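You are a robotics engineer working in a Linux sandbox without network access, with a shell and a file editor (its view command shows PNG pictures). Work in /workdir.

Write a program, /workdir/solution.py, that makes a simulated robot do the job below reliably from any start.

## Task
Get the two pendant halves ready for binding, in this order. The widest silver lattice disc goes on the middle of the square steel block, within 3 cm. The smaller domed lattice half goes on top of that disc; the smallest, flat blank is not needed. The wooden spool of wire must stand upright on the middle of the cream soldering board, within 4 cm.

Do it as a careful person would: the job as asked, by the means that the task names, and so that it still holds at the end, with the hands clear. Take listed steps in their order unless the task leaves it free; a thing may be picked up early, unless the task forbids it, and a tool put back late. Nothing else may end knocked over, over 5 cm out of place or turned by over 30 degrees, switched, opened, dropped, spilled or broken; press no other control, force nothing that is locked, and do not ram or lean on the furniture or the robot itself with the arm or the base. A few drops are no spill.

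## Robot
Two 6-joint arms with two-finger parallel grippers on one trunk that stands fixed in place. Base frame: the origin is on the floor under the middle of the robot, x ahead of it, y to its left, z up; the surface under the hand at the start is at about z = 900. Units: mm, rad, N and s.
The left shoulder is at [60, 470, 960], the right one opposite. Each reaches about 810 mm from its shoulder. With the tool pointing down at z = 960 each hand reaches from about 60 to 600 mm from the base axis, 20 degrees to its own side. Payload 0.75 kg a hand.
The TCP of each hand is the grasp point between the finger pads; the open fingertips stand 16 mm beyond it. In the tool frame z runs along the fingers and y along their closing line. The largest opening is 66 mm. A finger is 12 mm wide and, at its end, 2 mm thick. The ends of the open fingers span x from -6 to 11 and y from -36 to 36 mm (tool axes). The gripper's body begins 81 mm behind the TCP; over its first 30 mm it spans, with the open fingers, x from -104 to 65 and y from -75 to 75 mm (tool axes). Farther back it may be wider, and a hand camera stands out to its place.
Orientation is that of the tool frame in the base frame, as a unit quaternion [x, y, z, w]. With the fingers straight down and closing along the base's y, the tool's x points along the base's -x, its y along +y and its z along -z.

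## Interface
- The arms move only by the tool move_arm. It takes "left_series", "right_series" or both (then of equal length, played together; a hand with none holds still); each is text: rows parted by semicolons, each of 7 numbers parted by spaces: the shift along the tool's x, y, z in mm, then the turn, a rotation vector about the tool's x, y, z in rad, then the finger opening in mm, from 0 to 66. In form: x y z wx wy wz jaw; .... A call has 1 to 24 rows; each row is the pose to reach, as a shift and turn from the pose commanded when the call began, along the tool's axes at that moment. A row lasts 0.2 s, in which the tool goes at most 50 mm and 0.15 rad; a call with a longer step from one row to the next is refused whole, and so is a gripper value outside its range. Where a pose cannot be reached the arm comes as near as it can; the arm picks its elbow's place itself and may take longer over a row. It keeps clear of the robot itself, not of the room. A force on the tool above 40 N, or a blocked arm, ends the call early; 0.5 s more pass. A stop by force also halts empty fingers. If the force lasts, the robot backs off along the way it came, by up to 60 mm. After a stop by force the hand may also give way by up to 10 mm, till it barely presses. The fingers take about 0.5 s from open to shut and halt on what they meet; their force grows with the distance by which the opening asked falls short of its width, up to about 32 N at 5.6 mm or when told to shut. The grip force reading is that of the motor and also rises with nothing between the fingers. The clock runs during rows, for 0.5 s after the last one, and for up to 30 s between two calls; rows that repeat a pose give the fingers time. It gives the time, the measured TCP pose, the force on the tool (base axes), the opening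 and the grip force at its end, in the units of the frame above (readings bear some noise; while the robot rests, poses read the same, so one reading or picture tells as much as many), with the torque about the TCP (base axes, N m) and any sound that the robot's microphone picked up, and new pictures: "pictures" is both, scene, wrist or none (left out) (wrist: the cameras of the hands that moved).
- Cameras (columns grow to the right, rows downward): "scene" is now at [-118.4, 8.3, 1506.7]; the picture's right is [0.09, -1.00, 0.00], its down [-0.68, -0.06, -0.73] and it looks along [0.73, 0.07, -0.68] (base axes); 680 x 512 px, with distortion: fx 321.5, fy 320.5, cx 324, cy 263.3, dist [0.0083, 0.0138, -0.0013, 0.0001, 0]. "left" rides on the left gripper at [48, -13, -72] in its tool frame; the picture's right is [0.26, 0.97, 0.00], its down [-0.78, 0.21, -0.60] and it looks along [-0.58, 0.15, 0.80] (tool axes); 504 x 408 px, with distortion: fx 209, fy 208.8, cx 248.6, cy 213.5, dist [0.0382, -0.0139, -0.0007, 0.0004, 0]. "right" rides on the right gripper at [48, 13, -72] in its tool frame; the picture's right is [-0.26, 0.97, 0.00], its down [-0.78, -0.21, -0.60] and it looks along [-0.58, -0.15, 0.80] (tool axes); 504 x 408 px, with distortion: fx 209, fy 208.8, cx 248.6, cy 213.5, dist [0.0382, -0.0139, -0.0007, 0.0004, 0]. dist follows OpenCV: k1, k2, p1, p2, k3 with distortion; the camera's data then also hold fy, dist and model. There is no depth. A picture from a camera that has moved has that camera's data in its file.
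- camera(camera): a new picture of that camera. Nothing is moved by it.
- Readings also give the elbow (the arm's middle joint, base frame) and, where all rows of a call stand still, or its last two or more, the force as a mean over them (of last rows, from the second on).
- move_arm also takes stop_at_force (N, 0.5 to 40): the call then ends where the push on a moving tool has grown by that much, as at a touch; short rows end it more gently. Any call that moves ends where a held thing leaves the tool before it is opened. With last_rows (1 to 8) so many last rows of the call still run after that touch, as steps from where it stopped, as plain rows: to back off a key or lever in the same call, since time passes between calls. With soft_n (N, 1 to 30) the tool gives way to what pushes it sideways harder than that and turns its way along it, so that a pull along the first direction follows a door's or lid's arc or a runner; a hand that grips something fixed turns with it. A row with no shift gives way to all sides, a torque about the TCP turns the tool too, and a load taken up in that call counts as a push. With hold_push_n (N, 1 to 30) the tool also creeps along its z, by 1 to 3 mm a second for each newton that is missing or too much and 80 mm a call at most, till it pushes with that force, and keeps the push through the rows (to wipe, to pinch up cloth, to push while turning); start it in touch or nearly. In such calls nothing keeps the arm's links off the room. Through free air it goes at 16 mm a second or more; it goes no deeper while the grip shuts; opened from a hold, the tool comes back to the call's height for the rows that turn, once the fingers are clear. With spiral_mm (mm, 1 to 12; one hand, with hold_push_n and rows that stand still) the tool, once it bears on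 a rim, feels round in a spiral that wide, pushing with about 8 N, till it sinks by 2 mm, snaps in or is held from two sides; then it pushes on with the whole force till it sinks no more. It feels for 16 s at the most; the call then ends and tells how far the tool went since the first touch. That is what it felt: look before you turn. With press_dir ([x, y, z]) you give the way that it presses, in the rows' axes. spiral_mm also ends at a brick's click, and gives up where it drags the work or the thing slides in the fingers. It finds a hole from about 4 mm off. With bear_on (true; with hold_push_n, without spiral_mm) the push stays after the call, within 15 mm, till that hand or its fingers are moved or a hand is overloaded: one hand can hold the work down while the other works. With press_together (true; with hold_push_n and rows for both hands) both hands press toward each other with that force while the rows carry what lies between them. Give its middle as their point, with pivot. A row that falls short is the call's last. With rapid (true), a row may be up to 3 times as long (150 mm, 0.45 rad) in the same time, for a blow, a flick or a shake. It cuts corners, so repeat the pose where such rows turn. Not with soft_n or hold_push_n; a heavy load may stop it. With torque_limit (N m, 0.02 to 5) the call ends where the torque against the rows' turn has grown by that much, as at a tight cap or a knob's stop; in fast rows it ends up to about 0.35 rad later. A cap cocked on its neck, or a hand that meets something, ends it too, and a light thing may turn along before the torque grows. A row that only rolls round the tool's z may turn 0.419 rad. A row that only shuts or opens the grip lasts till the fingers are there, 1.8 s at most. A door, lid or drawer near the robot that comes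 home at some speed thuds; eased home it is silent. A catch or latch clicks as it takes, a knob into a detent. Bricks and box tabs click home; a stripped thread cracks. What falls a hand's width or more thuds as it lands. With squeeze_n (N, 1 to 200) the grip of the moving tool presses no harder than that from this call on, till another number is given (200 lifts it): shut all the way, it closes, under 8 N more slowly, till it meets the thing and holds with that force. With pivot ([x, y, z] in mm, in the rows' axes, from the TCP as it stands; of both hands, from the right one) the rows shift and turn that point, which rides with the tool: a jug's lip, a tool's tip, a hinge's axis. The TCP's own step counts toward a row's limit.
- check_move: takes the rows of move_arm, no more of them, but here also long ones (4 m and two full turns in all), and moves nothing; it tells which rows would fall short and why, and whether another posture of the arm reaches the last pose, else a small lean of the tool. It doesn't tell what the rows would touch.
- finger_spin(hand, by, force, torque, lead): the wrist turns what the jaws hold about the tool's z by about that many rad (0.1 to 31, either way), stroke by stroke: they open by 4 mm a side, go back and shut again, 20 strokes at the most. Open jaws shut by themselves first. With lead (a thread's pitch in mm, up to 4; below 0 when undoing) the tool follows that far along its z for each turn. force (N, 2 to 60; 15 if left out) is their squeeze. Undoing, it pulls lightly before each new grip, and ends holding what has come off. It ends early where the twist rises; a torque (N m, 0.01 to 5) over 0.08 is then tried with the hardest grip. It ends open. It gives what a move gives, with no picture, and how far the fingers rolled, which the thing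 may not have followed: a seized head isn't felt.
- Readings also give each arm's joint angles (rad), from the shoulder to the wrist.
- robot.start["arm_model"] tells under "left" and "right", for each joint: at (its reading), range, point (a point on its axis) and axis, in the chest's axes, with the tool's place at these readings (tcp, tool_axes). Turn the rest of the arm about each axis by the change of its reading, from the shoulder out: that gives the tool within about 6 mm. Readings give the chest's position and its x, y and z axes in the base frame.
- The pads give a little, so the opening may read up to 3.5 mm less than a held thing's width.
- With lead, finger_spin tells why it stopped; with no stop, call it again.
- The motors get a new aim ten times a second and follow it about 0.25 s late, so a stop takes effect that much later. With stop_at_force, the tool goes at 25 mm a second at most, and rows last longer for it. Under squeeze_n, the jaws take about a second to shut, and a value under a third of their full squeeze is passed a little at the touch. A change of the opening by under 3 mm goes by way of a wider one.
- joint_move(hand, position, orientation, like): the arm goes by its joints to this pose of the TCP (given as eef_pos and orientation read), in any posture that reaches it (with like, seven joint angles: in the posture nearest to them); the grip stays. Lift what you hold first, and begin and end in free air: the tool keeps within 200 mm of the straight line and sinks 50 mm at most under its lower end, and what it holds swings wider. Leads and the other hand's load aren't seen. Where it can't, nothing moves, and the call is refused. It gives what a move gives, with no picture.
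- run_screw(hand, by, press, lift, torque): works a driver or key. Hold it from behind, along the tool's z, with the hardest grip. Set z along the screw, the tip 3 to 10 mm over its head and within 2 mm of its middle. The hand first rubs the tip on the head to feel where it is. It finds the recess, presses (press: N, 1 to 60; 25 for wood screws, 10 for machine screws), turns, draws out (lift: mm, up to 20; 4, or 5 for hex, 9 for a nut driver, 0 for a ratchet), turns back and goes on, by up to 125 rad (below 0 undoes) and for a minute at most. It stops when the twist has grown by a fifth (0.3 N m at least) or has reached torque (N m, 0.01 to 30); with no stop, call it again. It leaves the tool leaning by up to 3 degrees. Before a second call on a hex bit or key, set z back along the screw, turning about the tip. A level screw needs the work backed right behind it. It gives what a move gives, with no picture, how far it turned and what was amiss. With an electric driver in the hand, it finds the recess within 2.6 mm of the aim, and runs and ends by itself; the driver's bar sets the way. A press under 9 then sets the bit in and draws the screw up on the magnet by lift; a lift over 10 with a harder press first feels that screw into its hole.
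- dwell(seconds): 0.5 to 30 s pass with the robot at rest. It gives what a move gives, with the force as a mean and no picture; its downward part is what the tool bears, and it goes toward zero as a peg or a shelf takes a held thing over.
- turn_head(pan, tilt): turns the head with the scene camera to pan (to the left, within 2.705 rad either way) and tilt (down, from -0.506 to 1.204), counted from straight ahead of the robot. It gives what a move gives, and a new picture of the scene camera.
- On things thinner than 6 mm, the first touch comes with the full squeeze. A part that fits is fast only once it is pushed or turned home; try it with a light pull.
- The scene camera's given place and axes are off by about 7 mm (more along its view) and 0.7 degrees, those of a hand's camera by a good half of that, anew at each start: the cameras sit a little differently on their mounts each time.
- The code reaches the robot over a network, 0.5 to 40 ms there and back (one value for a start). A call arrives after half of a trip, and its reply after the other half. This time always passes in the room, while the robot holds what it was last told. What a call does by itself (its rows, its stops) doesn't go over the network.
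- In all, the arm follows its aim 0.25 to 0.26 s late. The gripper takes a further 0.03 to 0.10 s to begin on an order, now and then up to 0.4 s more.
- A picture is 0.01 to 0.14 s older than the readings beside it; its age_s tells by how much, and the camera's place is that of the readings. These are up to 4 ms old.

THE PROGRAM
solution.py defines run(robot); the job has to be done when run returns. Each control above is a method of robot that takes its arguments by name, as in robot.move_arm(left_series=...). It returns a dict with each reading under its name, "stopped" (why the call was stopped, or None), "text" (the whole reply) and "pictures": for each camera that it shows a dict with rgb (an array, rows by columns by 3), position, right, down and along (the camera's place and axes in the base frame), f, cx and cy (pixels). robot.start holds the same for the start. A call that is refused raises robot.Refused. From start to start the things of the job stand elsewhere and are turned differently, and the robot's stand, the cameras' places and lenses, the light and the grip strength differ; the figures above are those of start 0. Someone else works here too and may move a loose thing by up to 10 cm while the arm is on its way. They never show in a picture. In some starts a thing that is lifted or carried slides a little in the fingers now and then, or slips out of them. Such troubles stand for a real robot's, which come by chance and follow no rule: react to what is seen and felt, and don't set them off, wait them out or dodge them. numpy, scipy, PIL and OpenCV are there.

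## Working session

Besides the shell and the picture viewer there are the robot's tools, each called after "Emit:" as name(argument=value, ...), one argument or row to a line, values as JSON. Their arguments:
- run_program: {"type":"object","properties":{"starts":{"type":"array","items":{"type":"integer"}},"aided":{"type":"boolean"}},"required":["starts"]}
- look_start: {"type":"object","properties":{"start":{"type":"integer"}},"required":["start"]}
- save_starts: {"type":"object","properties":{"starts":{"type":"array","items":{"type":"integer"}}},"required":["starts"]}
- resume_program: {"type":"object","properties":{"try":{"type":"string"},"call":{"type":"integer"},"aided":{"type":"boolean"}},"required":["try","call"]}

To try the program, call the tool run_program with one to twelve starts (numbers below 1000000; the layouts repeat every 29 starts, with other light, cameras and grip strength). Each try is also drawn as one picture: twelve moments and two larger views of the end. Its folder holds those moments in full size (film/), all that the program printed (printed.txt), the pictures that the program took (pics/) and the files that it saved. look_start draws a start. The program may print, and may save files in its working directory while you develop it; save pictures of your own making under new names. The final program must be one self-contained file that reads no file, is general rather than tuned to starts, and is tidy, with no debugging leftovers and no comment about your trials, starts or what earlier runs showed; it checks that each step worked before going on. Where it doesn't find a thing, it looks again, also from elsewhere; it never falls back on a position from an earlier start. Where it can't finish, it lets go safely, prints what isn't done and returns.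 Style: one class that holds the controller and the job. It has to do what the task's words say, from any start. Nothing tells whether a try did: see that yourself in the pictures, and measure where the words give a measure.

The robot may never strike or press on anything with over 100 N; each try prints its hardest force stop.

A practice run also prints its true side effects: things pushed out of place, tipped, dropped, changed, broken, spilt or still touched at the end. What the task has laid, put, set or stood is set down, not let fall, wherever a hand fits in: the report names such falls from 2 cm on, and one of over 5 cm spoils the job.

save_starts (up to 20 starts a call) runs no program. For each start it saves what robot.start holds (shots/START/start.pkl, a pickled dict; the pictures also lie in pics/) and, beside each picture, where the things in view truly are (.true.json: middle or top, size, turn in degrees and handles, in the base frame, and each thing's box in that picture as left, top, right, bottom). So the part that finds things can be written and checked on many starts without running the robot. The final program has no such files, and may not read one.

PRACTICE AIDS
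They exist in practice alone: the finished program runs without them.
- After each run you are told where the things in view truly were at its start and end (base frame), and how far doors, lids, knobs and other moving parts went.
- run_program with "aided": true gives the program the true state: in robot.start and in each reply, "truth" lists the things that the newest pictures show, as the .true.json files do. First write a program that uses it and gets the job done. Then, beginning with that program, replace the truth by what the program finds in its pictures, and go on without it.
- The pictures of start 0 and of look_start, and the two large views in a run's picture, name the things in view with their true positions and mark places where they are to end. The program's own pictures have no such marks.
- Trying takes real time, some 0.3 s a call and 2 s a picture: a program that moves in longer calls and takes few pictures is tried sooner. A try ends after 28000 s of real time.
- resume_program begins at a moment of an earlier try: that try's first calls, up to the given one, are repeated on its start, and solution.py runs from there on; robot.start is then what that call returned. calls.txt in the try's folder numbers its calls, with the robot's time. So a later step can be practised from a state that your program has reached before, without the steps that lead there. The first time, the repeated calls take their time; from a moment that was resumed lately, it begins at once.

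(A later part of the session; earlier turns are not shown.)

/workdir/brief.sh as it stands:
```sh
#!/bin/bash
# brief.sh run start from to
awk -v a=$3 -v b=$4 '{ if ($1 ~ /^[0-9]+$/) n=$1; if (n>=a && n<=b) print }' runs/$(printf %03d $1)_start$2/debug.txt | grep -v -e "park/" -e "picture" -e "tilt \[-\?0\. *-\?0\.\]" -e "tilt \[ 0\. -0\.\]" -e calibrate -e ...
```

Emit:
run_program(
  starts=[184,185,186,187,188,189,190,191,192,193,194,195],
)

```text
start 184: the program ran to its end; ended at 176 s after 118 calls; force stops 0; side effects: none; picture: runs/036_start184/film.png
truly, at the start (base frame, mm): part-formed pendant half middle [309.0, 283.0, 902.0], turned -152.0 degrees; steel bench block top [620.0, 168.0, 920.0], turned 80.0 degrees; finished pendant half middle [311.0, 2.0, 904.0], turned -97.0 degrees; binding wire spool middle [529.0, 27.0, 925.0], turned -143.0 degrees; soldering board top [361.0, -136.0, 914.0], turned -174.0 degrees; soldering board middle [361.0, -136.0, 907.0], turned -172.0 degrees; medium doming die middle [560.0, 370.0, 926.0], turned -90.0 degrees; steel bench block middle [620.0, 168.0, 910.0], turned 86.0 degrees; medium ball punch middle [560.0, 566.0, 955.0], turned -90.0 degrees; silver ring middle [543.0, -257.0, 906.0], turned -90.0 degrees; silver ring middle [535.0, -281.0, 906.0], turned -90.0 degrees; parts dish middle [555.0, -274.0, 909.0], turned -90.0 degrees; silver ring middle [567.0, -257.0, 906.0], turned -90.0 degrees; silver ring middle [555.0, -295.0, 906.0], turned -90.0 degrees; silver ring middle [575.0, -280.0, 906.0], turned -90.0 degrees; small ball punch middle [560.0, 618.0, 953.0], turned -90.0 degrees
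truly, at the end (base frame, mm): part-formed pendant half middle [623.0, 166.0, 922.0], turned -133.0 degrees; steel bench block top [620.0, 168.0, 920.0], turned 80.0 degrees; finished pendant half middle [621.0, 163.0, 926.0], turned -68.0 degrees; binding wire spool middle [365.0, -151.0, 939.0], turned -163.0 degrees; soldering board top [361.0, -136.0, 914.0], turned -174.0 degrees; nail brush middle [512.0, -700.0, 917.0], turned -90.0 degrees; slim ball punch middle [560.0, 722.0, 951.0], turned -90.0 degrees; smaller ball punch middle [560.0, 670.0, 952.0], turned -90.0 degrees; smallest ball punch middle [560.0, 774.0, 950.0], turned -90.0 degrees; small ball punch middle [560.0, 618.0, 953.0], turned -90.0 degrees; punch rack middle [560.0, 670.0, 920.0], turned -90.0 degrees; medium ball punch middle [560.0, 566.0, 955.0], turned -90.0 degrees; gas knob middle [560.0, -504.0, 1056.0], turned to 0.0 degrees (shut 0.0, open 90.0); spark button middle [551.0, -478.0, 1025.0], slid to -0.0 (shut 0.0, open 5.0); butane torch middle [566.0, -520.0, 972.0], turned -70.0 degrees
truly, parts that move: gas knob turns from 0 (shut) to 90 (open) degrees: 0 at the start, 0 to 0 on the way, 0 at the end; spark button slides from 0 (shut) to 5 (open) mm: -0 at the start, -0 to -0 on the way, -0 at the end; chain-nose pliers handle turns from 0 (shut) to 28 (open) degrees: 0 at the start, 0 to 0 on the way, 0 at the end
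The disc is 4 mm from the middle of the block.
Trouble: the dome is no longer under the hand.
The dome is 15 mm from the middle of the block.
The spool is 11 mm from the middle of the board.
The job is done.

start 185: the program ran to its end; ended at 165 s after 111 calls; force stops 0; side effects: none; picture: runs/036_start185/film.png
truly, at the start (base frame, mm): part-formed pendant half middle [334.0, 307.0, 902.0], turned 35.0 degrees; steel bench block top [524.0, 147.0, 920.0], turned 142.0 degrees; finished pendant half middle [267.0, 103.0, 904.0], turned -45.0 degrees; binding wire spool middle [659.0, 144.0, 925.0], turned 0.0 degrees; soldering board top [316.0, -109.0, 914.0], turned -133.0 degrees; soldering board middle [316.0, -109.0, 907.0], turned -131.0 degrees; steel bench block middle [524.0, 147.0, 910.0], turned 148.0 degrees; silver ring middle [543.0, -217.0, 906.0], turned -90.0 degrees; medium doming die middle [560.0, 320.0, 926.0], turned -90.0 degrees; silver ring middle [535.0, -241.0, 906.0], turned -90.0 degrees; parts dish middle [555.0, -234.0, 909.0], turned -90.0 degrees; silver ring middle [567.0, -217.0, 906.0], turned -90.0 degrees; silver ring middle [555.0, -255.0, 906.0], turned -90.0 degrees; silver ring middle [575.0, -241.0, 906.0], turned -90.0 degrees; hand file middle [630.0, -229.0, 911.0], turned -86.0 degrees; medium ball punch middle [560.0, 516.0, 955.0], turned -90.0 degrees
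truly, at the end (base frame, mm): part-formed pendant half middle [528.0, 147.0, 922.0], turned 34.0 degrees; steel bench block top [524.0, 147.0, 920.0], turned 142.0 degrees; finished pendant half middle [528.0, 145.0, 926.0], turned -21.0 degrees; binding wire spool middle [327.0, -114.0, 939.0], turned -37.0 degrees; soldering board top [316.0, -109.0, 914.0], turned -133.0 degrees; nail brush middle [512.0, -750.0, 917.0], turned -90.0 degrees; smallest ball punch middle [560.0, 724.0, 950.0], turned -90.0 degrees; slim ball punch middle [560.0, 672.0, 951.0], turned -90.0 degrees; smaller ball punch middle [560.0, 620.0, 952.0], turned -90.0 degrees; small ball punch middle [560.0, 568.0, 953.0], turned -90.0 degrees; punch rack middle [560.0, 620.0, 920.0], turned -90.0 degrees; gas knob middle [560.0, -464.0, 1056.0], turned to 0.0 degrees (shut 0.0, open 90.0); medium ball punch middle [560.0, 516.0, 955.0], turned -90.0 degrees; spark button middle [551.0, -439.0, 1025.0], slid to -0.0 (shut 0.0, open 5.0)
truly, parts that move: gas knob turns from 0 (shut) to 90 (open) degrees: 0 at the start, 0 to 0 on the way, 0 at the end; spark button slides from 0 (shut) to 5 (open) mm: -0 at the start, -0 to -0 on the way, -0 at the end; chain-nose pliers handle turns from 0 (shut) to 28 (open) degrees: 0 at the start, 0 to 0 on the way, 0 at the end
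The disc is 4 mm from the middle of the block.
The dome is 9 mm from the middle of the block.
The spool is 10 mm from the middle of the board.
The job is done.

start 186: the program ran to its end; ended at 189 s after 127 calls; force stops 0; side effects: none; picture: runs/036_start186/film.png
truly, at the start (base frame, mm): part-formed pendant half middle [432.0, 155.0, 902.0], turned 172.0 degrees; steel bench block top [670.0, 107.0, 920.0], turned 60.0 degrees; finished pendant half middle [449.0, 3.0, 904.0], turned 50.0 degrees; binding wire spool middle [565.0, -5.0, 925.0], turned -27.0 degrees; soldering board top [472.0, -183.0, 914.0], turned -157.0 degrees; soldering board middle [472.0, -183.0, 907.0], turned -155.0 degrees; medium doming die middle [610.0, 270.0, 926.0], turned -90.0 degrees; steel bench block middle [670.0, 107.0, 910.0], turned 66.0 degrees
truly, at the end (base frame, mm): part-formed pendant half middle [670.0, 104.0, 922.0], turned -158.0 degrees; steel bench block top [670.0, 107.0, 920.0], turned 60.0 degrees; finished pendant half middle [669.0, 103.0, 926.0], turned 68.0 degrees; binding wire spool middle [473.0, -182.0, 939.0], turned -38.0 degrees; soldering board top [472.0, -183.0, 914.0], turned -157.0 degrees; smallest ball punch middle [610.0, 674.0, 950.0], turned -90.0 degrees; slim ball punch middle [610.0, 622.0, 951.0], turned -90.0 degrees
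truly, parts that move: chain-nose pliers handle turns from 0 (shut) to 28 (open) degrees: 0 at the start, 0 to 0 on the way, 0 at the end; gas knob turns from 0 (shut) to 90 (open) degrees: 0 at the start, 0 to 0 on the way, 0 at the end; spark button slides from 0 (shut) to 5 (open) mm: -0 at the start, -0 to -0 on the way, -0 at the end
The disc is 5 mm from the middle of the block.
The dome is 6 mm from the middle of the block.
Trouble: looking for the spool at [564. -12.] showed nothing.
The spool is 2 mm from the middle of the board.
The job is done.

start 187: the program ran to its end; ended at 155 s after 102 calls; force stops 0; side effects: none; picture: runs/036_start187/film.png
truly, at the start (base frame, mm): part-formed pendant half middle [250.0, 157.0, 902.0], turned -26.0 degrees; steel bench block top [498.0, 144.0, 920.0], turned 156.0 degrees; finished pendant half middle [326.0, 108.0, 904.0], turned -44.0 degrees; binding wire spool middle [564.0, -65.0, 925.0], turned -145.0 degrees; soldering board top [342.0, -76.0, 914.0], turned 78.0 degrees; soldering board middle [342.0, -76.0, 907.0], turned 80.0 degrees; steel bench block middle [498.0, 144.0, 910.0], turned 162.0 degrees; silver ring middle [481.0, -263.0, 906.0], turned -90.0 degrees; medium doming die middle [560.0, 320.0, 926.0], turned -90.0 degrees; silver ring middle [505.0, -263.0, 906.0], turned -90.0 degrees; parts dish middle [493.0, -280.0, 909.0], turned -90.0 degrees; silver ring middle [513.0, -286.0, 906.0], turned -90.0 degrees; hand file middle [568.0, -275.0, 911.0], turned -86.0 degrees; pendant blank middle [503.0, -390.0, 901.0], turned -90.0 degrees
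truly, at the end (base frame, mm): part-formed pendant half middle [501.0, 144.0, 922.0], turned 10.0 degrees; steel bench block top [498.0, 145.0, 920.0], turned 156.0 degrees; finished pendant half middle [503.0, 144.0, 926.0], turned -28.0 degrees; binding wire spool middle [343.0, -68.0, 939.0], turned -128.0 degrees; soldering board top [342.0, -76.0, 914.0], turned 78.0 degrees; gas knob middle [498.0, -510.0, 1056.0], turned to 0.0 degrees (shut 0.0, open 90.0); nail brush middle [512.0, -750.0, 917.0], turned -90.0 degrees; spark button middle [489.0, -484.0, 1025.0], slid to -0.0 (shut 0.0, open 5.0); smallest ball punch middle [560.0, 724.0, 950.0], turned -90.0 degrees; butane torch middle [504.0, -526.0, 972.0], turned -70.0 degrees; slim ball punch middle [560.0, 672.0, 951.0], turned -90.0 degrees; smaller ball punch middle [560.0, 620.0, 952.0], turned -90.0 degrees; small ball punch middle [560.0, 568.0, 953.0], turned -90.0 degrees; punch rack middle [560.0, 620.0, 920.0], turned -90.0 degrees; medium ball punch middle [560.0, 516.0, 955.0], turned -90.0 degrees
truly, parts that move: gas knob turns from 0 (shut) to 90 (open) degrees: 0 at the start, 0 to 0 on the way, 0 at the end; spark button slides from 0 (shut) to 5 (open) mm: -0 at the start, -0 to -0 on the way, -0 at the end; chain-nose pliers handle turns from 0 (shut) to 28 (open) degrees: 0 at the start, 0 to 0 on the way, 0 at the end; sweeps drawer slides from 0 (shut) to 260 (open) mm: 0 at the start, 0 to 0 on the way, 0 at the end
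The disc is 2 mm from the middle of the block.
The dome is 8 mm from the middle of the block.
The spool is 8 mm from the middle of the board.
The job is done.

start 188: the program ran to its end; ended at 167 s after 117 calls; force stops 0; side effects: none; picture: runs/036_start188/film.png
truly, at the start (base frame, mm): part-formed pendant half middle [377.0, 261.0, 902.0], turned 94.0 degrees; steel bench block top [564.0, 154.0, 920.0], turned 52.0 degrees; finished pendant half middle [329.0, 98.0, 904.0], turned 117.0 degrees; binding wire spool middle [653.0, 47.0, 925.0], turned -167.0 degrees; soldering board top [364.0, -38.0, 914.0], turned -6.0 degrees; soldering board middle [364.0, -38.0, 907.0], turned -4.0 degrees; silver ring middle [543.0, -198.0, 906.0], turned -90.0 degrees; silver ring middle [535.0, -222.0, 906.0], turned -90.0 degrees; steel bench block middle [564.0, 154.0, 910.0], turned 58.0 degrees; parts dish middle [555.0, -215.0, 909.0], turned -90.0 degrees; silver ring middle [567.0, -198.0, 906.0], turned -90.0 degrees; silver ring middle [555.0, -236.0, 906.0], turned -90.0 degrees; silver ring middle [575.0, -222.0, 906.0], turned -90.0 degrees; hand file middle [630.0, -210.0, 911.0], turned -86.0 degrees; medium doming die middle [560.0, 420.0, 926.0], turned -90.0 degrees; pendant blank middle [565.0, -325.0, 901.0], turned -90.0 degrees
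truly, at the end (base frame, mm): part-formed pendant half middle [566.0, 154.0, 922.0], turned 95.0 degrees; steel bench block top [564.0, 154.0, 920.0], turned 52.0 degrees; finished pendant half middle [567.0, 155.0, 926.0], turned 137.0 degrees; binding wire spool middle [361.0, -52.0, 939.0], turned 157.0 degrees; soldering board top [364.0, -38.0, 914.0], turned -6.0 degrees; nail brush middle [512.0, -650.0, 917.0], turned -90.0 degrees; smaller ball punch middle [560.0, 720.0, 952.0], turned -90.0 degrees; small ball punch middle [560.0, 668.0, 953.0], turned -90.0 degrees; slim ball punch middle [560.0, 772.0, 951.0], turned -90.0 degrees; medium ball punch middle [560.0, 616.0, 955.0], turned -90.0 degrees; smallest ball punch middle [560.0, 824.0, 950.0], turned -90.0 degrees; punch rack middle [560.0, 720.0, 920.0], turned -90.0 degrees; gas knob middle [560.0, -445.0, 1056.0], turned to 0.0 degrees (shut 0.0, open 90.0)
truly, parts that move: gas knob turns from 0 (shut) to 90 (open) degrees: 0 at the start, 0 to 0 on the way, 0 at the end; chain-nose pliers handle turns from 0 (shut) to 28 (open) degrees: 0 at the start, 0 to 0 on the way, 0 at the end
The disc is 2 mm from the middle of the block.
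The dome is 1 mm from the middle of the block.
The spool is 14 mm from the middle of the board.
The job is done.

start 189: the program ran to its end; ended at 177 s after 127 calls; force stops 0; side effects: none; picture: runs/036_start189/film.png
truly, at the start (base frame, mm): part-formed pendant half middle [439.0, 279.0, 902.0], turned -126.0 degrees; steel bench block top [545.0, 157.0, 920.0], turned -47.0 degrees; finished pendant half middle [406.0, 69.0, 904.0], turned 99.0 degrees; binding wire spool middle [548.0, 25.0, 925.0], turned 34.0 degrees; soldering board top [345.0, -55.0, 914.0], turned -173.0 degrees; soldering board middle [345.0, -55.0, 907.0], turned -171.0 degrees; steel bench block middle [545.0, 157.0, 910.0], turned -41.0 degrees; medium doming die middle [610.0, 320.0, 926.0], turned -90.0 degrees; silver ring middle [550.0, -263.0, 906.0], turned -90.0 degrees; silver ring middle [542.0, -287.0, 906.0], turned -90.0 degrees; silver ring middle [574.0, -263.0, 906.0], turned -90.0 degrees; parts dish middle [562.0, -280.0, 909.0], turned -90.0 degrees; silver ring middle [562.0, -301.0, 906.0], turned -90.0 degrees; silver ring middle [582.0, -286.0, 906.0], turned -90.0 degrees; hand file middle [637.0, -275.0, 911.0], turned -86.0 degrees
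truly, at the end (base frame, mm): part-formed pendant half middle [548.0, 157.0, 922.0], turned -136.0 degrees; steel bench block top [545.0, 157.0, 920.0], turned -47.0 degrees; finished pendant half middle [549.0, 157.0, 926.0], turned 113.0 degrees; binding wire spool middle [346.0, -63.0, 939.0], turned 16.0 degrees; soldering board top [345.0, -55.0, 914.0], turned -173.0 degrees; nail brush middle [562.0, -750.0, 917.0], turned -90.0 degrees; gas knob middle [567.0, -510.0, 1056.0], turned to 0.0 degrees (shut 0.0, open 90.0); smallest ball punch middle [610.0, 724.0, 950.0], turned -90.0 degrees; slim ball punch middle [610.0, 672.0, 951.0], turned -90.0 degrees; smaller ball punch middle [610.0, 620.0, 952.0], turned -90.0 degrees; spark button middle [558.0, -484.0, 1025.0], slid to -0.0 (shut 0.0, open 5.0); butane torch middle [573.0, -526.0, 972.0], turned -70.0 degrees; small ball punch middle [610.0, 568.0, 953.0], turned -90.0 degrees
truly, parts that move: gas knob turns from 0 (shut) to 90 (open) degrees: 0 at the start, 0 to 0 on the way, 0 at the end; spark button slides from 0 (shut) to 5 (open) mm: -0 at the start, -0 to -0 on the way, -0 at the end; chain-nose pliers handle turns from 0 (shut) to 28 (open) degrees: 0 at the start, 0 to 0 on the way, 0 at the end
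Trouble: the disc is no longer under the hand.
The disc is 5 mm from the middle of the block.
The dome is 2 mm from the middle of the block.
The spool is 7 mm from the middle of the board.
The job is done.

start 190: the program ran to its end; ended at 185 s after 126 calls; force stops 0; side effects: none; picture: runs/036_start190/film.png
truly, at the start (base frame, mm): part-formed pendant half middle [326.0, 295.0, 902.0], turned 72.0 degrees; steel bench block top [561.0, 208.0, 920.0], turned -96.0 degrees; finished pendant half middle [376.0, 28.0, 904.0], turned 162.0 degrees; binding wire spool middle [682.0, 85.0, 925.0], turned -36.0 degrees; soldering board top [385.0, -93.0, 914.0], turned -8.0 degrees; soldering board middle [385.0, -93.0, 907.0], turned -6.0 degrees; medium doming die middle [560.0, 320.0, 926.0], turned -90.0 degrees; steel bench block middle [561.0, 208.0, 910.0], turned -90.0 degrees; silver ring middle [543.0, -173.0, 906.0], turned -90.0 degrees; silver ring middle [535.0, -197.0, 906.0], turned -90.0 degrees; parts dish middle [555.0, -190.0, 909.0], turned -90.0 degrees; silver ring middle [567.0, -173.0, 906.0], turned -90.0 degrees; silver ring middle [555.0, -211.0, 906.0], turned -90.0 degrees; medium ball punch middle [560.0, 516.0, 955.0], turned -90.0 degrees; silver ring middle [575.0, -196.0, 906.0], turned -90.0 degrees; hand file middle [630.0, -185.0, 911.0], turned -86.0 degrees
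truly, at the end (base frame, mm): part-formed pendant half middle [563.0, 208.0, 922.0], turned 77.0 degrees; steel bench block top [561.0, 208.0, 920.0], turned -96.0 degrees; finished pendant half middle [561.0, 208.0, 926.0], turned 179.0 degrees; binding wire spool middle [388.0, -105.0, 939.0], turned -64.0 degrees; soldering board top [385.0, -93.0, 914.0], turned -8.0 degrees; nail brush middle [512.0, -750.0, 917.0], turned -90.0 degrees; smallest ball punch middle [560.0, 724.0, 950.0], turned -90.0 degrees; slim ball punch middle [560.0, 672.0, 951.0], turned -90.0 degrees; smaller ball punch middle [560.0, 620.0, 952.0], turned -90.0 degrees; small ball punch middle [560.0, 568.0, 953.0], turned -90.0 degrees; punch rack middle [560.0, 620.0, 920.0], turned -90.0 degrees; medium ball punch middle [560.0, 516.0, 955.0], turned -90.0 degrees
truly, parts that move: chain-nose pliers handle turns from 0 (shut) to 28 (open) degrees: 0 at the start, 0 to 0 on the way, 0 at the end; spark button slides from 0 (shut) to 5 (open) mm: -0 at the start, -0 to -0 on the way, -0 at the end
The disc is 4 mm from the middle of the block.
Trouble: the dome is no longer under the hand.
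The dome is 1 mm from the middle of the block.
The spool is 10 mm from the middle of the board.
The job is done.

start 191: the program ran to its end; ended at 166 s after 111 calls; force stops 0; side effects: none; picture: runs/036_start191/film.png
truly, at the start (base frame, mm): part-formed pendant half middle [436.0, 149.0, 902.0], turned -59.0 degrees; steel bench block top [559.0, 1.0, 920.0], turned -52.0 degrees; finished pendant half middle [289.0, -74.0, 904.0], turned 160.0 degrees; binding wire spool middle [621.0, -184.0, 925.0], turned -137.0 degrees; soldering board top [301.0, -270.0, 914.0], turned -96.0 degrees; soldering board middle [301.0, -270.0, 907.0], turned -94.0 degrees; silver ring middle [493.0, -363.0, 906.0], turned -90.0 degrees; silver ring middle [485.0, -387.0, 906.0], turned -90.0 degrees; silver ring middle [517.0, -363.0, 906.0], turned -90.0 degrees; parts dish middle [505.0, -380.0, 909.0], turned -90.0 degrees; steel bench block middle [559.0, 1.0, 910.0], turned -46.0 degrees; silver ring middle [505.0, -401.0, 906.0], turned -90.0 degrees; hand file middle [580.0, -375.0, 911.0], turned -86.0 degrees; medium doming die middle [560.0, 220.0, 926.0], turned -90.0 degrees; silver ring middle [525.0, -386.0, 906.0], turned -90.0 degrees; pendant blank middle [515.0, -490.0, 901.0], turned -90.0 degrees
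truly, at the end (base frame, mm): part-formed pendant half middle [562.0, -3.0, 922.0], turned -54.0 degrees; steel bench block top [559.0, 1.0, 920.0], turned -52.0 degrees; finished pendant half middle [564.0, -5.0, 926.0], turned -176.0 degrees; binding wire spool middle [302.0, -268.0, 939.0], turned -124.0 degrees; soldering board top [301.0, -270.0, 914.0], turned -96.0 degrees; gas knob middle [510.0, -610.0, 1056.0], turned to 0.0 degrees (shut 0.0, open 90.0); spark button middle [501.0, -584.0, 1025.0], slid to -0.0 (shut 0.0, open 5.0); butane torch middle [516.0, -626.0, 972.0], turned -70.0 degrees; nail brush middle [512.0, -850.0, 917.0], turned -90.0 degrees; smallest ball punch middle [560.0, 624.0, 950.0], turned -90.0 degrees; slim ball punch middle [560.0, 572.0, 951.0], turned -90.0 degrees; smaller ball punch middle [560.0, 520.0, 952.0], turned -90.0 degrees; pendant blank middle [515.0, -490.0, 901.0], turned -90.0 degrees
truly, parts that move: gas knob turns from 0 (shut) to 90 (open) degrees: 0 at the start, 0 to 0 on the way, 0 at the end; spark button slides from 0 (shut) to 5 (open) mm: -0 at the start, -0 to -0 on the way, -0 at the end; chain-nose pliers handle turns from 0 (shut) to 28 (open) degrees: 0 at the start, 0 to 0 on the way, 0 at the end
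The disc is 5 mm from the middle of the block.
The dome is 11 mm from the middle of the block.
The spool is 2 mm from the middle of the board.
The job is done.

start 192: the program ran to its end; ended at 161 s after 113 calls; force stops 0; side effects: none; picture: runs/036_start192/film.png
truly, at the start (base frame, mm): part-formed pendant half middle [411.0, 43.0, 902.0], turned -28.0 degrees; steel bench block top [574.0, 145.0, 920.0], turned 145.0 degrees; finished pendant half middle [343.0, 33.0, 904.0], turned 70.0 degrees; binding wire spool middle [537.0, -53.0, 925.0], turned 113.0 degrees; soldering board top [369.0, -197.0, 914.0], turned -148.0 degrees; soldering board middle [369.0, -197.0, 907.0], turned -146.0 degrees; silver ring middle [543.0, -343.0, 906.0], turned -90.0 degrees; silver ring middle [567.0, -343.0, 906.0], turned -90.0 degrees; steel bench block middle [574.0, 145.0, 910.0], turned 151.0 degrees; parts dish middle [555.0, -360.0, 909.0], turned -90.0 degrees; medium doming die middle [560.0, 270.0, 926.0], turned -90.0 degrees; silver ring middle [575.0, -367.0, 906.0], turned -90.0 degrees; hand file middle [630.0, -355.0, 911.0], turned -86.0 degrees; pendant blank middle [565.0, -470.0, 901.0], turned -90.0 degrees
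truly, at the end (base frame, mm): part-formed pendant half middle [574.0, 146.0, 922.0], turned -38.0 degrees; steel bench block top [574.0, 145.0, 920.0], turned 145.0 degrees; finished pendant half middle [574.0, 146.0, 926.0], turned 93.0 degrees; binding wire spool middle [369.0, -196.0, 939.0], turned 117.0 degrees; soldering board top [369.0, -197.0, 914.0], turned -148.0 degrees; nail brush middle [512.0, -800.0, 917.0], turned -90.0 degrees; gas knob middle [560.0, -590.0, 1056.0], turned to 0.0 degrees (shut 0.0, open 90.0); spark button middle [551.0, -565.0, 1025.0], slid to -0.0 (shut 0.0, open 5.0); smallest ball punch middle [560.0, 674.0, 950.0], turned -90.0 degrees; slim ball punch middle [560.0, 622.0, 951.0], turned -90.0 degrees; butane torch middle [566.0, -606.0, 972.0], turned -70.0 degrees; smaller ball punch middle [560.0, 570.0, 952.0], turned -90.0 degrees; punch rack middle [560.0, 570.0, 920.0], turned -90.0 degrees; small ball punch middle [560.0, 518.0, 953.0], turned -90.0 degrees
truly, parts that move: gas knob turns from 0 (shut) to 90 (open) degrees: 0 at the start, 0 to 0 on the way, 0 at the end; spark button slides from 0 (shut) to 5 (open) mm: -0 at the start, -0 to -0 on the way, -0 at the end; chain-nose pliers handle turns from 0 (shut) to 28 (open) degrees: 0 at the start, 0 to 0 on the way, 0 at the end
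The disc is 2 mm from the middle of the block.
The dome is 4 mm from the middle of the block.
The spool is 2 mm from the middle of the board.
The job is done.

start 193: the program ran to its end; ended at 177 s after 119 calls; force stops 0; side effects: none; picture: runs/036_start193/film.png
truly, at the start (base frame, mm): part-formed pendant half middle [247.0, 268.0, 902.0], turned -86.0 degrees; steel bench block top [494.0, 85.0, 920.0], turned -135.0 degrees; finished pendant half middle [264.0, 21.0, 904.0], turned 146.0 degrees; binding wire spool middle [562.0, -27.0, 925.0], turned -177.0 degrees; soldering board top [333.0, -158.0, 914.0], turned -103.0 degrees; soldering board middle [333.0, -158.0, 907.0], turned -101.0 degrees; steel bench block middle [494.0, 85.0, 910.0], turned -129.0 degrees; silver ring middle [448.0, -313.0, 906.0], turned -90.0 degrees; silver ring middle [440.0, -337.0, 906.0], turned -90.0 degrees; silver ring middle [472.0, -313.0, 906.0], turned -90.0 degrees; parts dish middle [460.0, -330.0, 909.0], turned -90.0 degrees; hand file middle [535.0, -325.0, 911.0], turned -86.0 degrees; silver ring middle [460.0, -351.0, 906.0], turned -90.0 degrees; silver ring middle [480.0, -337.0, 906.0], turned -90.0 degrees; medium doming die middle [560.0, 270.0, 926.0], turned -90.0 degrees; pendant blank middle [470.0, -440.0, 901.0], turned -90.0 degrees
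truly, at the end (base frame, mm): part-formed pendant half middle [495.0, 80.0, 922.0], turned -64.0 degrees; steel bench block top [494.0, 85.0, 920.0], turned -135.0 degrees; finished pendant half middle [496.0, 76.0, 926.0], turned 160.0 degrees; binding wire spool middle [333.0, -147.0, 939.0], turned -170.0 degrees; soldering board top [333.0, -158.0, 914.0], turned -103.0 degrees; gas knob middle [465.0, -560.0, 1056.0], turned to 0.0 degrees (shut 0.0, open 90.0); spark button middle [456.0, -534.0, 1025.0], slid to -0.0 (shut 0.0, open 5.0); butane torch middle [471.0, -576.0, 972.0], turned -70.0 degrees; nail brush middle [512.0, -800.0, 917.0], turned -90.0 degrees; smallest ball punch middle [560.0, 674.0, 950.0], turned -90.0 degrees; slim ball punch middle [560.0, 622.0, 951.0], turned -90.0 degrees; smaller ball punch middle [560.0, 570.0, 952.0], turned -90.0 degrees; punch rack middle [560.0, 570.0, 920.0], turned -90.0 degrees; small ball punch middle [560.0, 518.0, 953.0], turned -90.0 degrees; burnt ring middle [565.0, -580.0, 902.0], turned -60.0 degrees; pendant blank middle [470.0, -440.0, 901.0], turned -90.0 degrees
truly, parts that move: spark button slides from 0 (shut) to 5 (open) mm: -0 at the start, -0 to -0 on the way, -0 at the end; gas knob turns from 0 (shut) to 90 (open) degrees: 0 at the start, 0 to 0 on the way, 0 at the end; chain-nose pliers handle turns from 0 (shut) to 28 (open) degrees: 0 at the start, 0 to 0 on the way, 0 at the end
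The disc is 5 mm from the middle of the block.
Trouble: the dome is no longer under the hand.
The dome is 13 mm from the middle of the block.
The spool is 11 mm from the middle of the board.
The job is done.

start 194: the program ran to its end; ended at 225 s after 146 calls; force stops 0; side effects: none; picture: runs/036_start194/film.png
truly, at the start (base frame, mm): part-formed pendant half middle [416.0, 237.0, 902.0], turned 22.0 degrees; steel bench block top [535.0, 240.0, 920.0], turned 90.0 degrees; finished pendant half middle [403.0, 308.0, 904.0], turned 49.0 degrees; binding wire spool middle [637.0, 205.0, 925.0], turned 12.0 degrees; soldering board top [441.0, 12.0, 914.0], turned -156.0 degrees; gas knob middle [560.0, -409.0, 1056.0], turned to 0.0 degrees (shut 0.0, open 90.0); spark button middle [551.0, -383.0, 1025.0], slid to -0.0 (shut 0.0, open 5.0); butane torch middle [566.0, -425.0, 972.0], turned -70.0 degrees; steel bench block middle [535.0, 240.0, 910.0], turned 96.0 degrees; medium doming die middle [560.0, 370.0, 926.0], turned -90.0 degrees; nail brush middle [512.0, -700.0, 917.0], turned -90.0 degrees; pendant blank middle [565.0, -289.0, 901.0], turned -90.0 degrees; soldering board middle [441.0, 12.0, 907.0], turned -154.0 degrees; medium ball punch middle [560.0, 566.0, 955.0], turned -90.0 degrees; burnt ring middle [660.0, -429.0, 902.0], turned -60.0 degrees; silver ring middle [535.0, -186.0, 906.0], turned -90.0 degrees
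truly, at the end (base frame, mm): part-formed pendant half middle [536.0, 236.0, 922.0], turned 29.0 degrees; steel bench block top [535.0, 240.0, 920.0], turned 90.0 degrees; finished pendant half middle [536.0, 233.0, 926.0], turned 48.0 degrees; binding wire spool middle [449.0, -1.0, 939.0], turned -10.0 degrees; soldering board top [441.0, 12.0, 914.0], turned -156.0 degrees; nail brush middle [512.0, -700.0, 917.0], turned -90.0 degrees; slim ball punch middle [560.0, 722.0, 951.0], turned -90.0 degrees; smaller ball punch middle [560.0, 670.0, 952.0], turned -90.0 degrees; smallest ball punch middle [560.0, 774.0, 950.0], turned -90.0 degrees; small ball punch middle [560.0, 618.0, 953.0], turned -90.0 degrees; punch rack middle [560.0, 670.0, 920.0], turned -90.0 degrees; medium ball punch middle [560.0, 566.0, 955.0], turned -90.0 degrees
truly, parts that move: gas knob turns from 0 (shut) to 90 (open) degrees: 0 at the start, 0 to 0 on the way, 0 at the end; spark button slides from 0 (shut) to 5 (open) mm: -0 at the start, -0 to -0 on the way, -0 at the end; chain-nose pliers handle turns from 0 (shut) to 28 (open) degrees: 0 at the start, 0 to 0 on the way, 0 at the end; sweeps drawer slides from 0 (shut) to 260 (open) mm: 0 at the start, 0 to 0 on the way, 0 at the end
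Trouble: looking for the disc at [410. 238.] showed dome.
Trouble: looking for the disc at [404. 312.] showed dome.
Trouble: looking for the disc at [ 558. -288.] showed blank.
The disc is 3 mm from the middle of the block.
The dome is 12 mm from the middle of the block.
The spool is 14 mm from the middle of the board.
The job is done.

start 195: the program ran to its end; ended at 523 s after 210 calls; force stops 0; side effects: wire spool tipped; wire spool on the floor; wire spool was dropped, not set down; picture: runs/036_start195/film.png
truly, at the start (base frame, mm): part-formed pendant half middle [266.0, 319.0, 902.0], turned -103.0 degrees; steel bench block top [567.0, 184.0, 920.0], turned -175.0 degrees; finished pendant half middle [280.0, 185.0, 904.0], turned 132.0 degrees; binding wire spool middle [495.0, 13.0, 925.0], turned 117.0 degrees; soldering board top [313.0, -8.0, 914.0], turned 41.0 degrees; gas knob middle [560.0, -453.0, 1056.0], turned to 0.0 degrees (shut 0.0, open 90.0); spark button middle [551.0, -427.0, 1025.0], slid to -0.0 (shut 0.0, open 5.0); butane torch middle [566.0, -469.0, 972.0], turned -70.0 degrees; medium doming die middle [560.0, 320.0, 926.0], turned -90.0 degrees; steel bench block middle [567.0, 184.0, 910.0], turned -169.0 degrees; pendant blank middle [565.0, -333.0, 901.0], turned -90.0 degrees; medium ball punch middle [560.0, 516.0, 955.0], turned -90.0 degrees; soldering board middle [313.0, -8.0, 907.0], turned 43.0 degrees; nail brush middle [512.0, -750.0, 917.0], turned -90.0 degrees; parts dish middle [555.0, -223.0, 909.0], turned -90.0 degrees
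truly, at the end (base frame, mm): part-formed pendant half middle [566.0, 183.0, 922.0], turned -95.0 degrees; steel bench block top [567.0, 184.0, 920.0], turned -175.0 degrees; finished pendant half middle [567.0, 182.0, 926.0], turned 153.0 degrees; binding wire spool middle [482.0, -117.0, 17.0], turned 61.0 degrees; soldering board top [313.0, -8.0, 914.0], turned 41.0 degrees; nail brush middle [512.0, -750.0, 917.0], turned -90.0 degrees; smallest ball punch middle [560.0, 724.0, 950.0], turned -90.0 degrees; slim ball punch middle [560.0, 672.0, 951.0], turned -90.0 degrees; smaller ball punch middle [560.0, 620.0, 952.0], turned -90.0 degrees; small ball punch middle [560.0, 568.0, 953.0], turned -90.0 degrees; punch rack middle [560.0, 620.0, 920.0], turned -90.0 degrees; medium ball punch middle [560.0, 516.0, 955.0], turned -90.0 degrees; gas knob middle [560.0, -453.0, 1056.0], turned to 0.0 degrees (shut 0.0, open 90.0)
truly, parts that move: gas knob turns from 0 (shut) to 90 (open) degrees: 0 at the start, 0 to 0 on the way, 0 at the end; spark button slides from 0 (shut) to 5 (open) mm: -0 at the start, -0 to -0 on the way, -0 at the end; chain-nose pliers handle turns from 0 (shut) to 28 (open) degrees: 0 at the start, 0 to 0 on the way, 0 at the end; sweeps drawer slides from 0 (shut) to 260 (open) mm: 0 at the start, 0 to 0 on the way, 0 at the end
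The disc is 1 mm from the middle of the block.
Trouble: the dome is no longer under the hand.
The dome is 7 mm from the middle of the block.
Trouble: stopped in row 24 (left hand): the held thing left the tool; the commanded pose is now the measured one.
Trouble: looking for the spool at [198. 544.] showed nothing.
Trouble: looking for the spool at [ 680. -328.] showed nothing.
Trouble: looking for the spool at [ 706. -244.] showed nothing.
Trouble: looking for the spool at [ 718. -240.] showed nothing.
Trouble: looking for the spool at [186. 538.] showed nothing.
Trouble: looking for the spool at [ 600. -240.] showed nothing.
Trouble: looking for the spool at [206. 542.] showed nothing.
Trouble: looking for the spool at [ 700. -336.] showed nothing.
Trouble: looking for the spool at [ 684. -332.] showed nothing.
Trouble: looking for the spool at [ 704. -240.] showed nothing.
Trouble: looking for the spool at [ 602. -242.] showed nothing.
Trouble: looking for the spool at [ 702. -188.] showed nothing.
Trouble: looking for the spool at [204. 546.] showed nothing.
Trouble: looking for the spool at [188. 548.] showed nothing.
Trouble: looking for the spool at [ 682. -336.] showed nothing.
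Trouble: looking for the spool at [ 702. -336.] showed nothing.
Trouble: looking for the spool at [ 706. -238.] showed nothing.
Trouble: looking for the spool at [178. 538.] showed nothing.
Trouble: looking for the spool at [ 602. -244.] showed nothing.
Trouble: looking for the spool at [ 702. -186.] showed nothing.
Not done: placing the spool
```

```bash
cd /workdir && n=$(grep -n "The dome is" runs/036_start195/debug.txt | cut -d: -f1); c=$(tail -n +$n runs/036_start195/debug.txt | awk '$1 ~ /^[0-9]+$/ {print $1; exit}'); bash brief.sh 36 195 $c $((c+16)) 150 | grep -v -e sink -e read_scene; grep -B2 "held thing left" runs/0{14,17,19,20,25,29,32,33,34,35,36}_*/debug.txt | grep -v -e PRINT -e "^--" -e "\*" -e " T " | sed 's/runs.//; s/.debug.txt-//; s/  */ /g; s/F \[.*\]//' | cut -c1-100
```

```text
 * plan_grip spool left cost - lean 0.60 head -0.80 -1.07
 87 sight_spool/look_down_on l [451 91 1034. ] F [-15, 13, -6] 66.0
 88 sight_spool/look_down_on l [475 40 1016] F [-17, 18, -7] 66.0
 * find_spool [495 17 900] tilt [-0 -0] seen 0.96 score 1.84
 * plan_grip spool left cost - lean 0.60 head -0.81 -1.08
 90 examine_spool l [478 34 951] F [16, -17, 1] 66.0
 * find_spool [495 16 895] tilt [0. 0] seen 0.81 score 1.83
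 92 spool/reach l [483 30 947] F [-15, 16, -4] 66.0
 93 spool/reach l [484 29. 950] F [-8, 8, -7] 66.0
 94 spool/reach l [499 11 918. ] F [-7, 9, 1] 66.0
 95 spool/reach l [501 12 918] F [19, -19, 0] 66.0
 96 grasp/set_jaw l [501. 14. 918] F [5, -6, -0] 30.9
 97 carry/reach l [500 14 937] F [-2, 0, -9] 30.9
 98 sight_goal/carry l [278. 60 964] F [-1, 3, -2] 0.0
PRINT Trouble: stopped in row 24 (left hand): the held thing left the tool; the commanded pose is now the measured one.
 99 recover/set_jaw l [278. 60 964] F [-2, 2, -1] 0.0
 * plan_lying_grip left lean 0.30 head 1.75
014_start108 17 carry/reach/follow l [265.9 321.6 921.6]  39.5
014_start108 18 sight_goal/carry/follow l [495.7 221.6 938. ]  15.8
014_start108 36 carry/reach/follow l [462.9 208.4 942. ]  39.2
014_start108 37 sight_goal/carry/follow l [509.2 208.8 935.3]  2.4
017_start117 85 carry/reach/follow l [589.1 17.3 964.8]  0.0
017_start123 119 carry/reach/follow l [640.3 18.8 955.1]  30.8
017_start123 120 sight_goal/carry/follow l [456.4 -74.2 979.6]  0.0
019_start128 13 surround_half/sink/nudge l [429.6 152.6 902.1]  55.9
019_start128 14 grasp/set_jaw l [434.4 155.5 904.4]  19.0
019_start128 17 let_down/sink/nudge l [436.4 154.6 908.7]  9.8
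019_start128 18 let_down/sink/nudge l [435.5 154. 902.1]  0.0
019_start129 85 carry/reach/follow r [570.2 -58.1 954.6]  30.8
019_start129 86 sight_goal/carry/follow r [436. -96.9 969.4]  0.0
019_start132 101 carry/reach/follow l [690.1 83.1 944.4]  31.7
019_start132 102 sight_goal/carry/follow l [493.9 -17. 966.5]  0.0
020_start137 93 carry/reach/follow l [582. 41.9 949.8]  31.0
020_start137 94 sight_goal/carry/follow l [472.1 48.5 957.1]  0.0
020_start142 25 carry/reach/follow l [409.6 350.7 922.1]  39.8
020_start142 26 sight_goal/carry/follow l [447.5 291.9 916.9]  16.1
020_start142 117 carry/reach/follow r [610.8 -67.6 954.3]  31.2
020_start142 118 sight_goal/carry/follow r [ 374.8 -144.4 970.1]  8.8
020_start142 119 recover/set_jaw r [ 374. -144.4 969.6]  0.0
020_start146 98 carry/reach/follow l [585.9 21.9 965.5]  30.9
020_start146 99 sight_goal/carry/follow l [471.6 7.8 982.3]  0.0
020_start146 121 carry/reach/follow r [505.3 -9. 934.2]  0.0
025_start148 94 sight_goal/carry/follow l [425.2 -1.2 945.2]  30.4
025_start148 95 sight_goal/carry/follow l [387. -12.1 970.1]  0.0
025_start154 17 carry/reach/follow l [277.3 259.5 921.5]  39.5
025_start154 18 sight_goal/carry/follow l [473.1 205.9 940.6]  7.3
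025_start154 122 carry/reach/follow r [561.7 -51.1 944.8]  31.2
025_start154 123 sight_goal/carry/follow r [ 445.6 -104.3 972.1]  0.0
025_start154 139 carry/reach/follow r [494.9 -77. 945.1]  31.2
025_start154 140 sight_goal/carry/follow r [ 414.5 -115.1 971.9]  0.0
029_start163 37 carry/reach/follow l [425.3 -46.6 919.4]  39.8
029_start163 38 sight_goal/carry/follow l [479.2 50. 920. ]  16.2
033_start174 23 carry/reach/follow l [515.1 334.1 921.8]  39.3
033_start174 24 sight_goal/carry/follow l [518.1 255.4 934.1]  3.6
033_start174 135 carry/reach/follow l [687.7 46.5 956.1]  0.0
033_start174 136 recover/set_jaw l [688.1 47. 956.3]  0.0
035_start174 21 sight_goal/carry/follow l [632.7 67.6 972.4]  0.0
036_start195 97 carry/reach/follow l [500.8 14.5 937.4]  30.9
036_start195 98 sight_goal/carry/follow l [278. 60.6 964.6]  0.0
```

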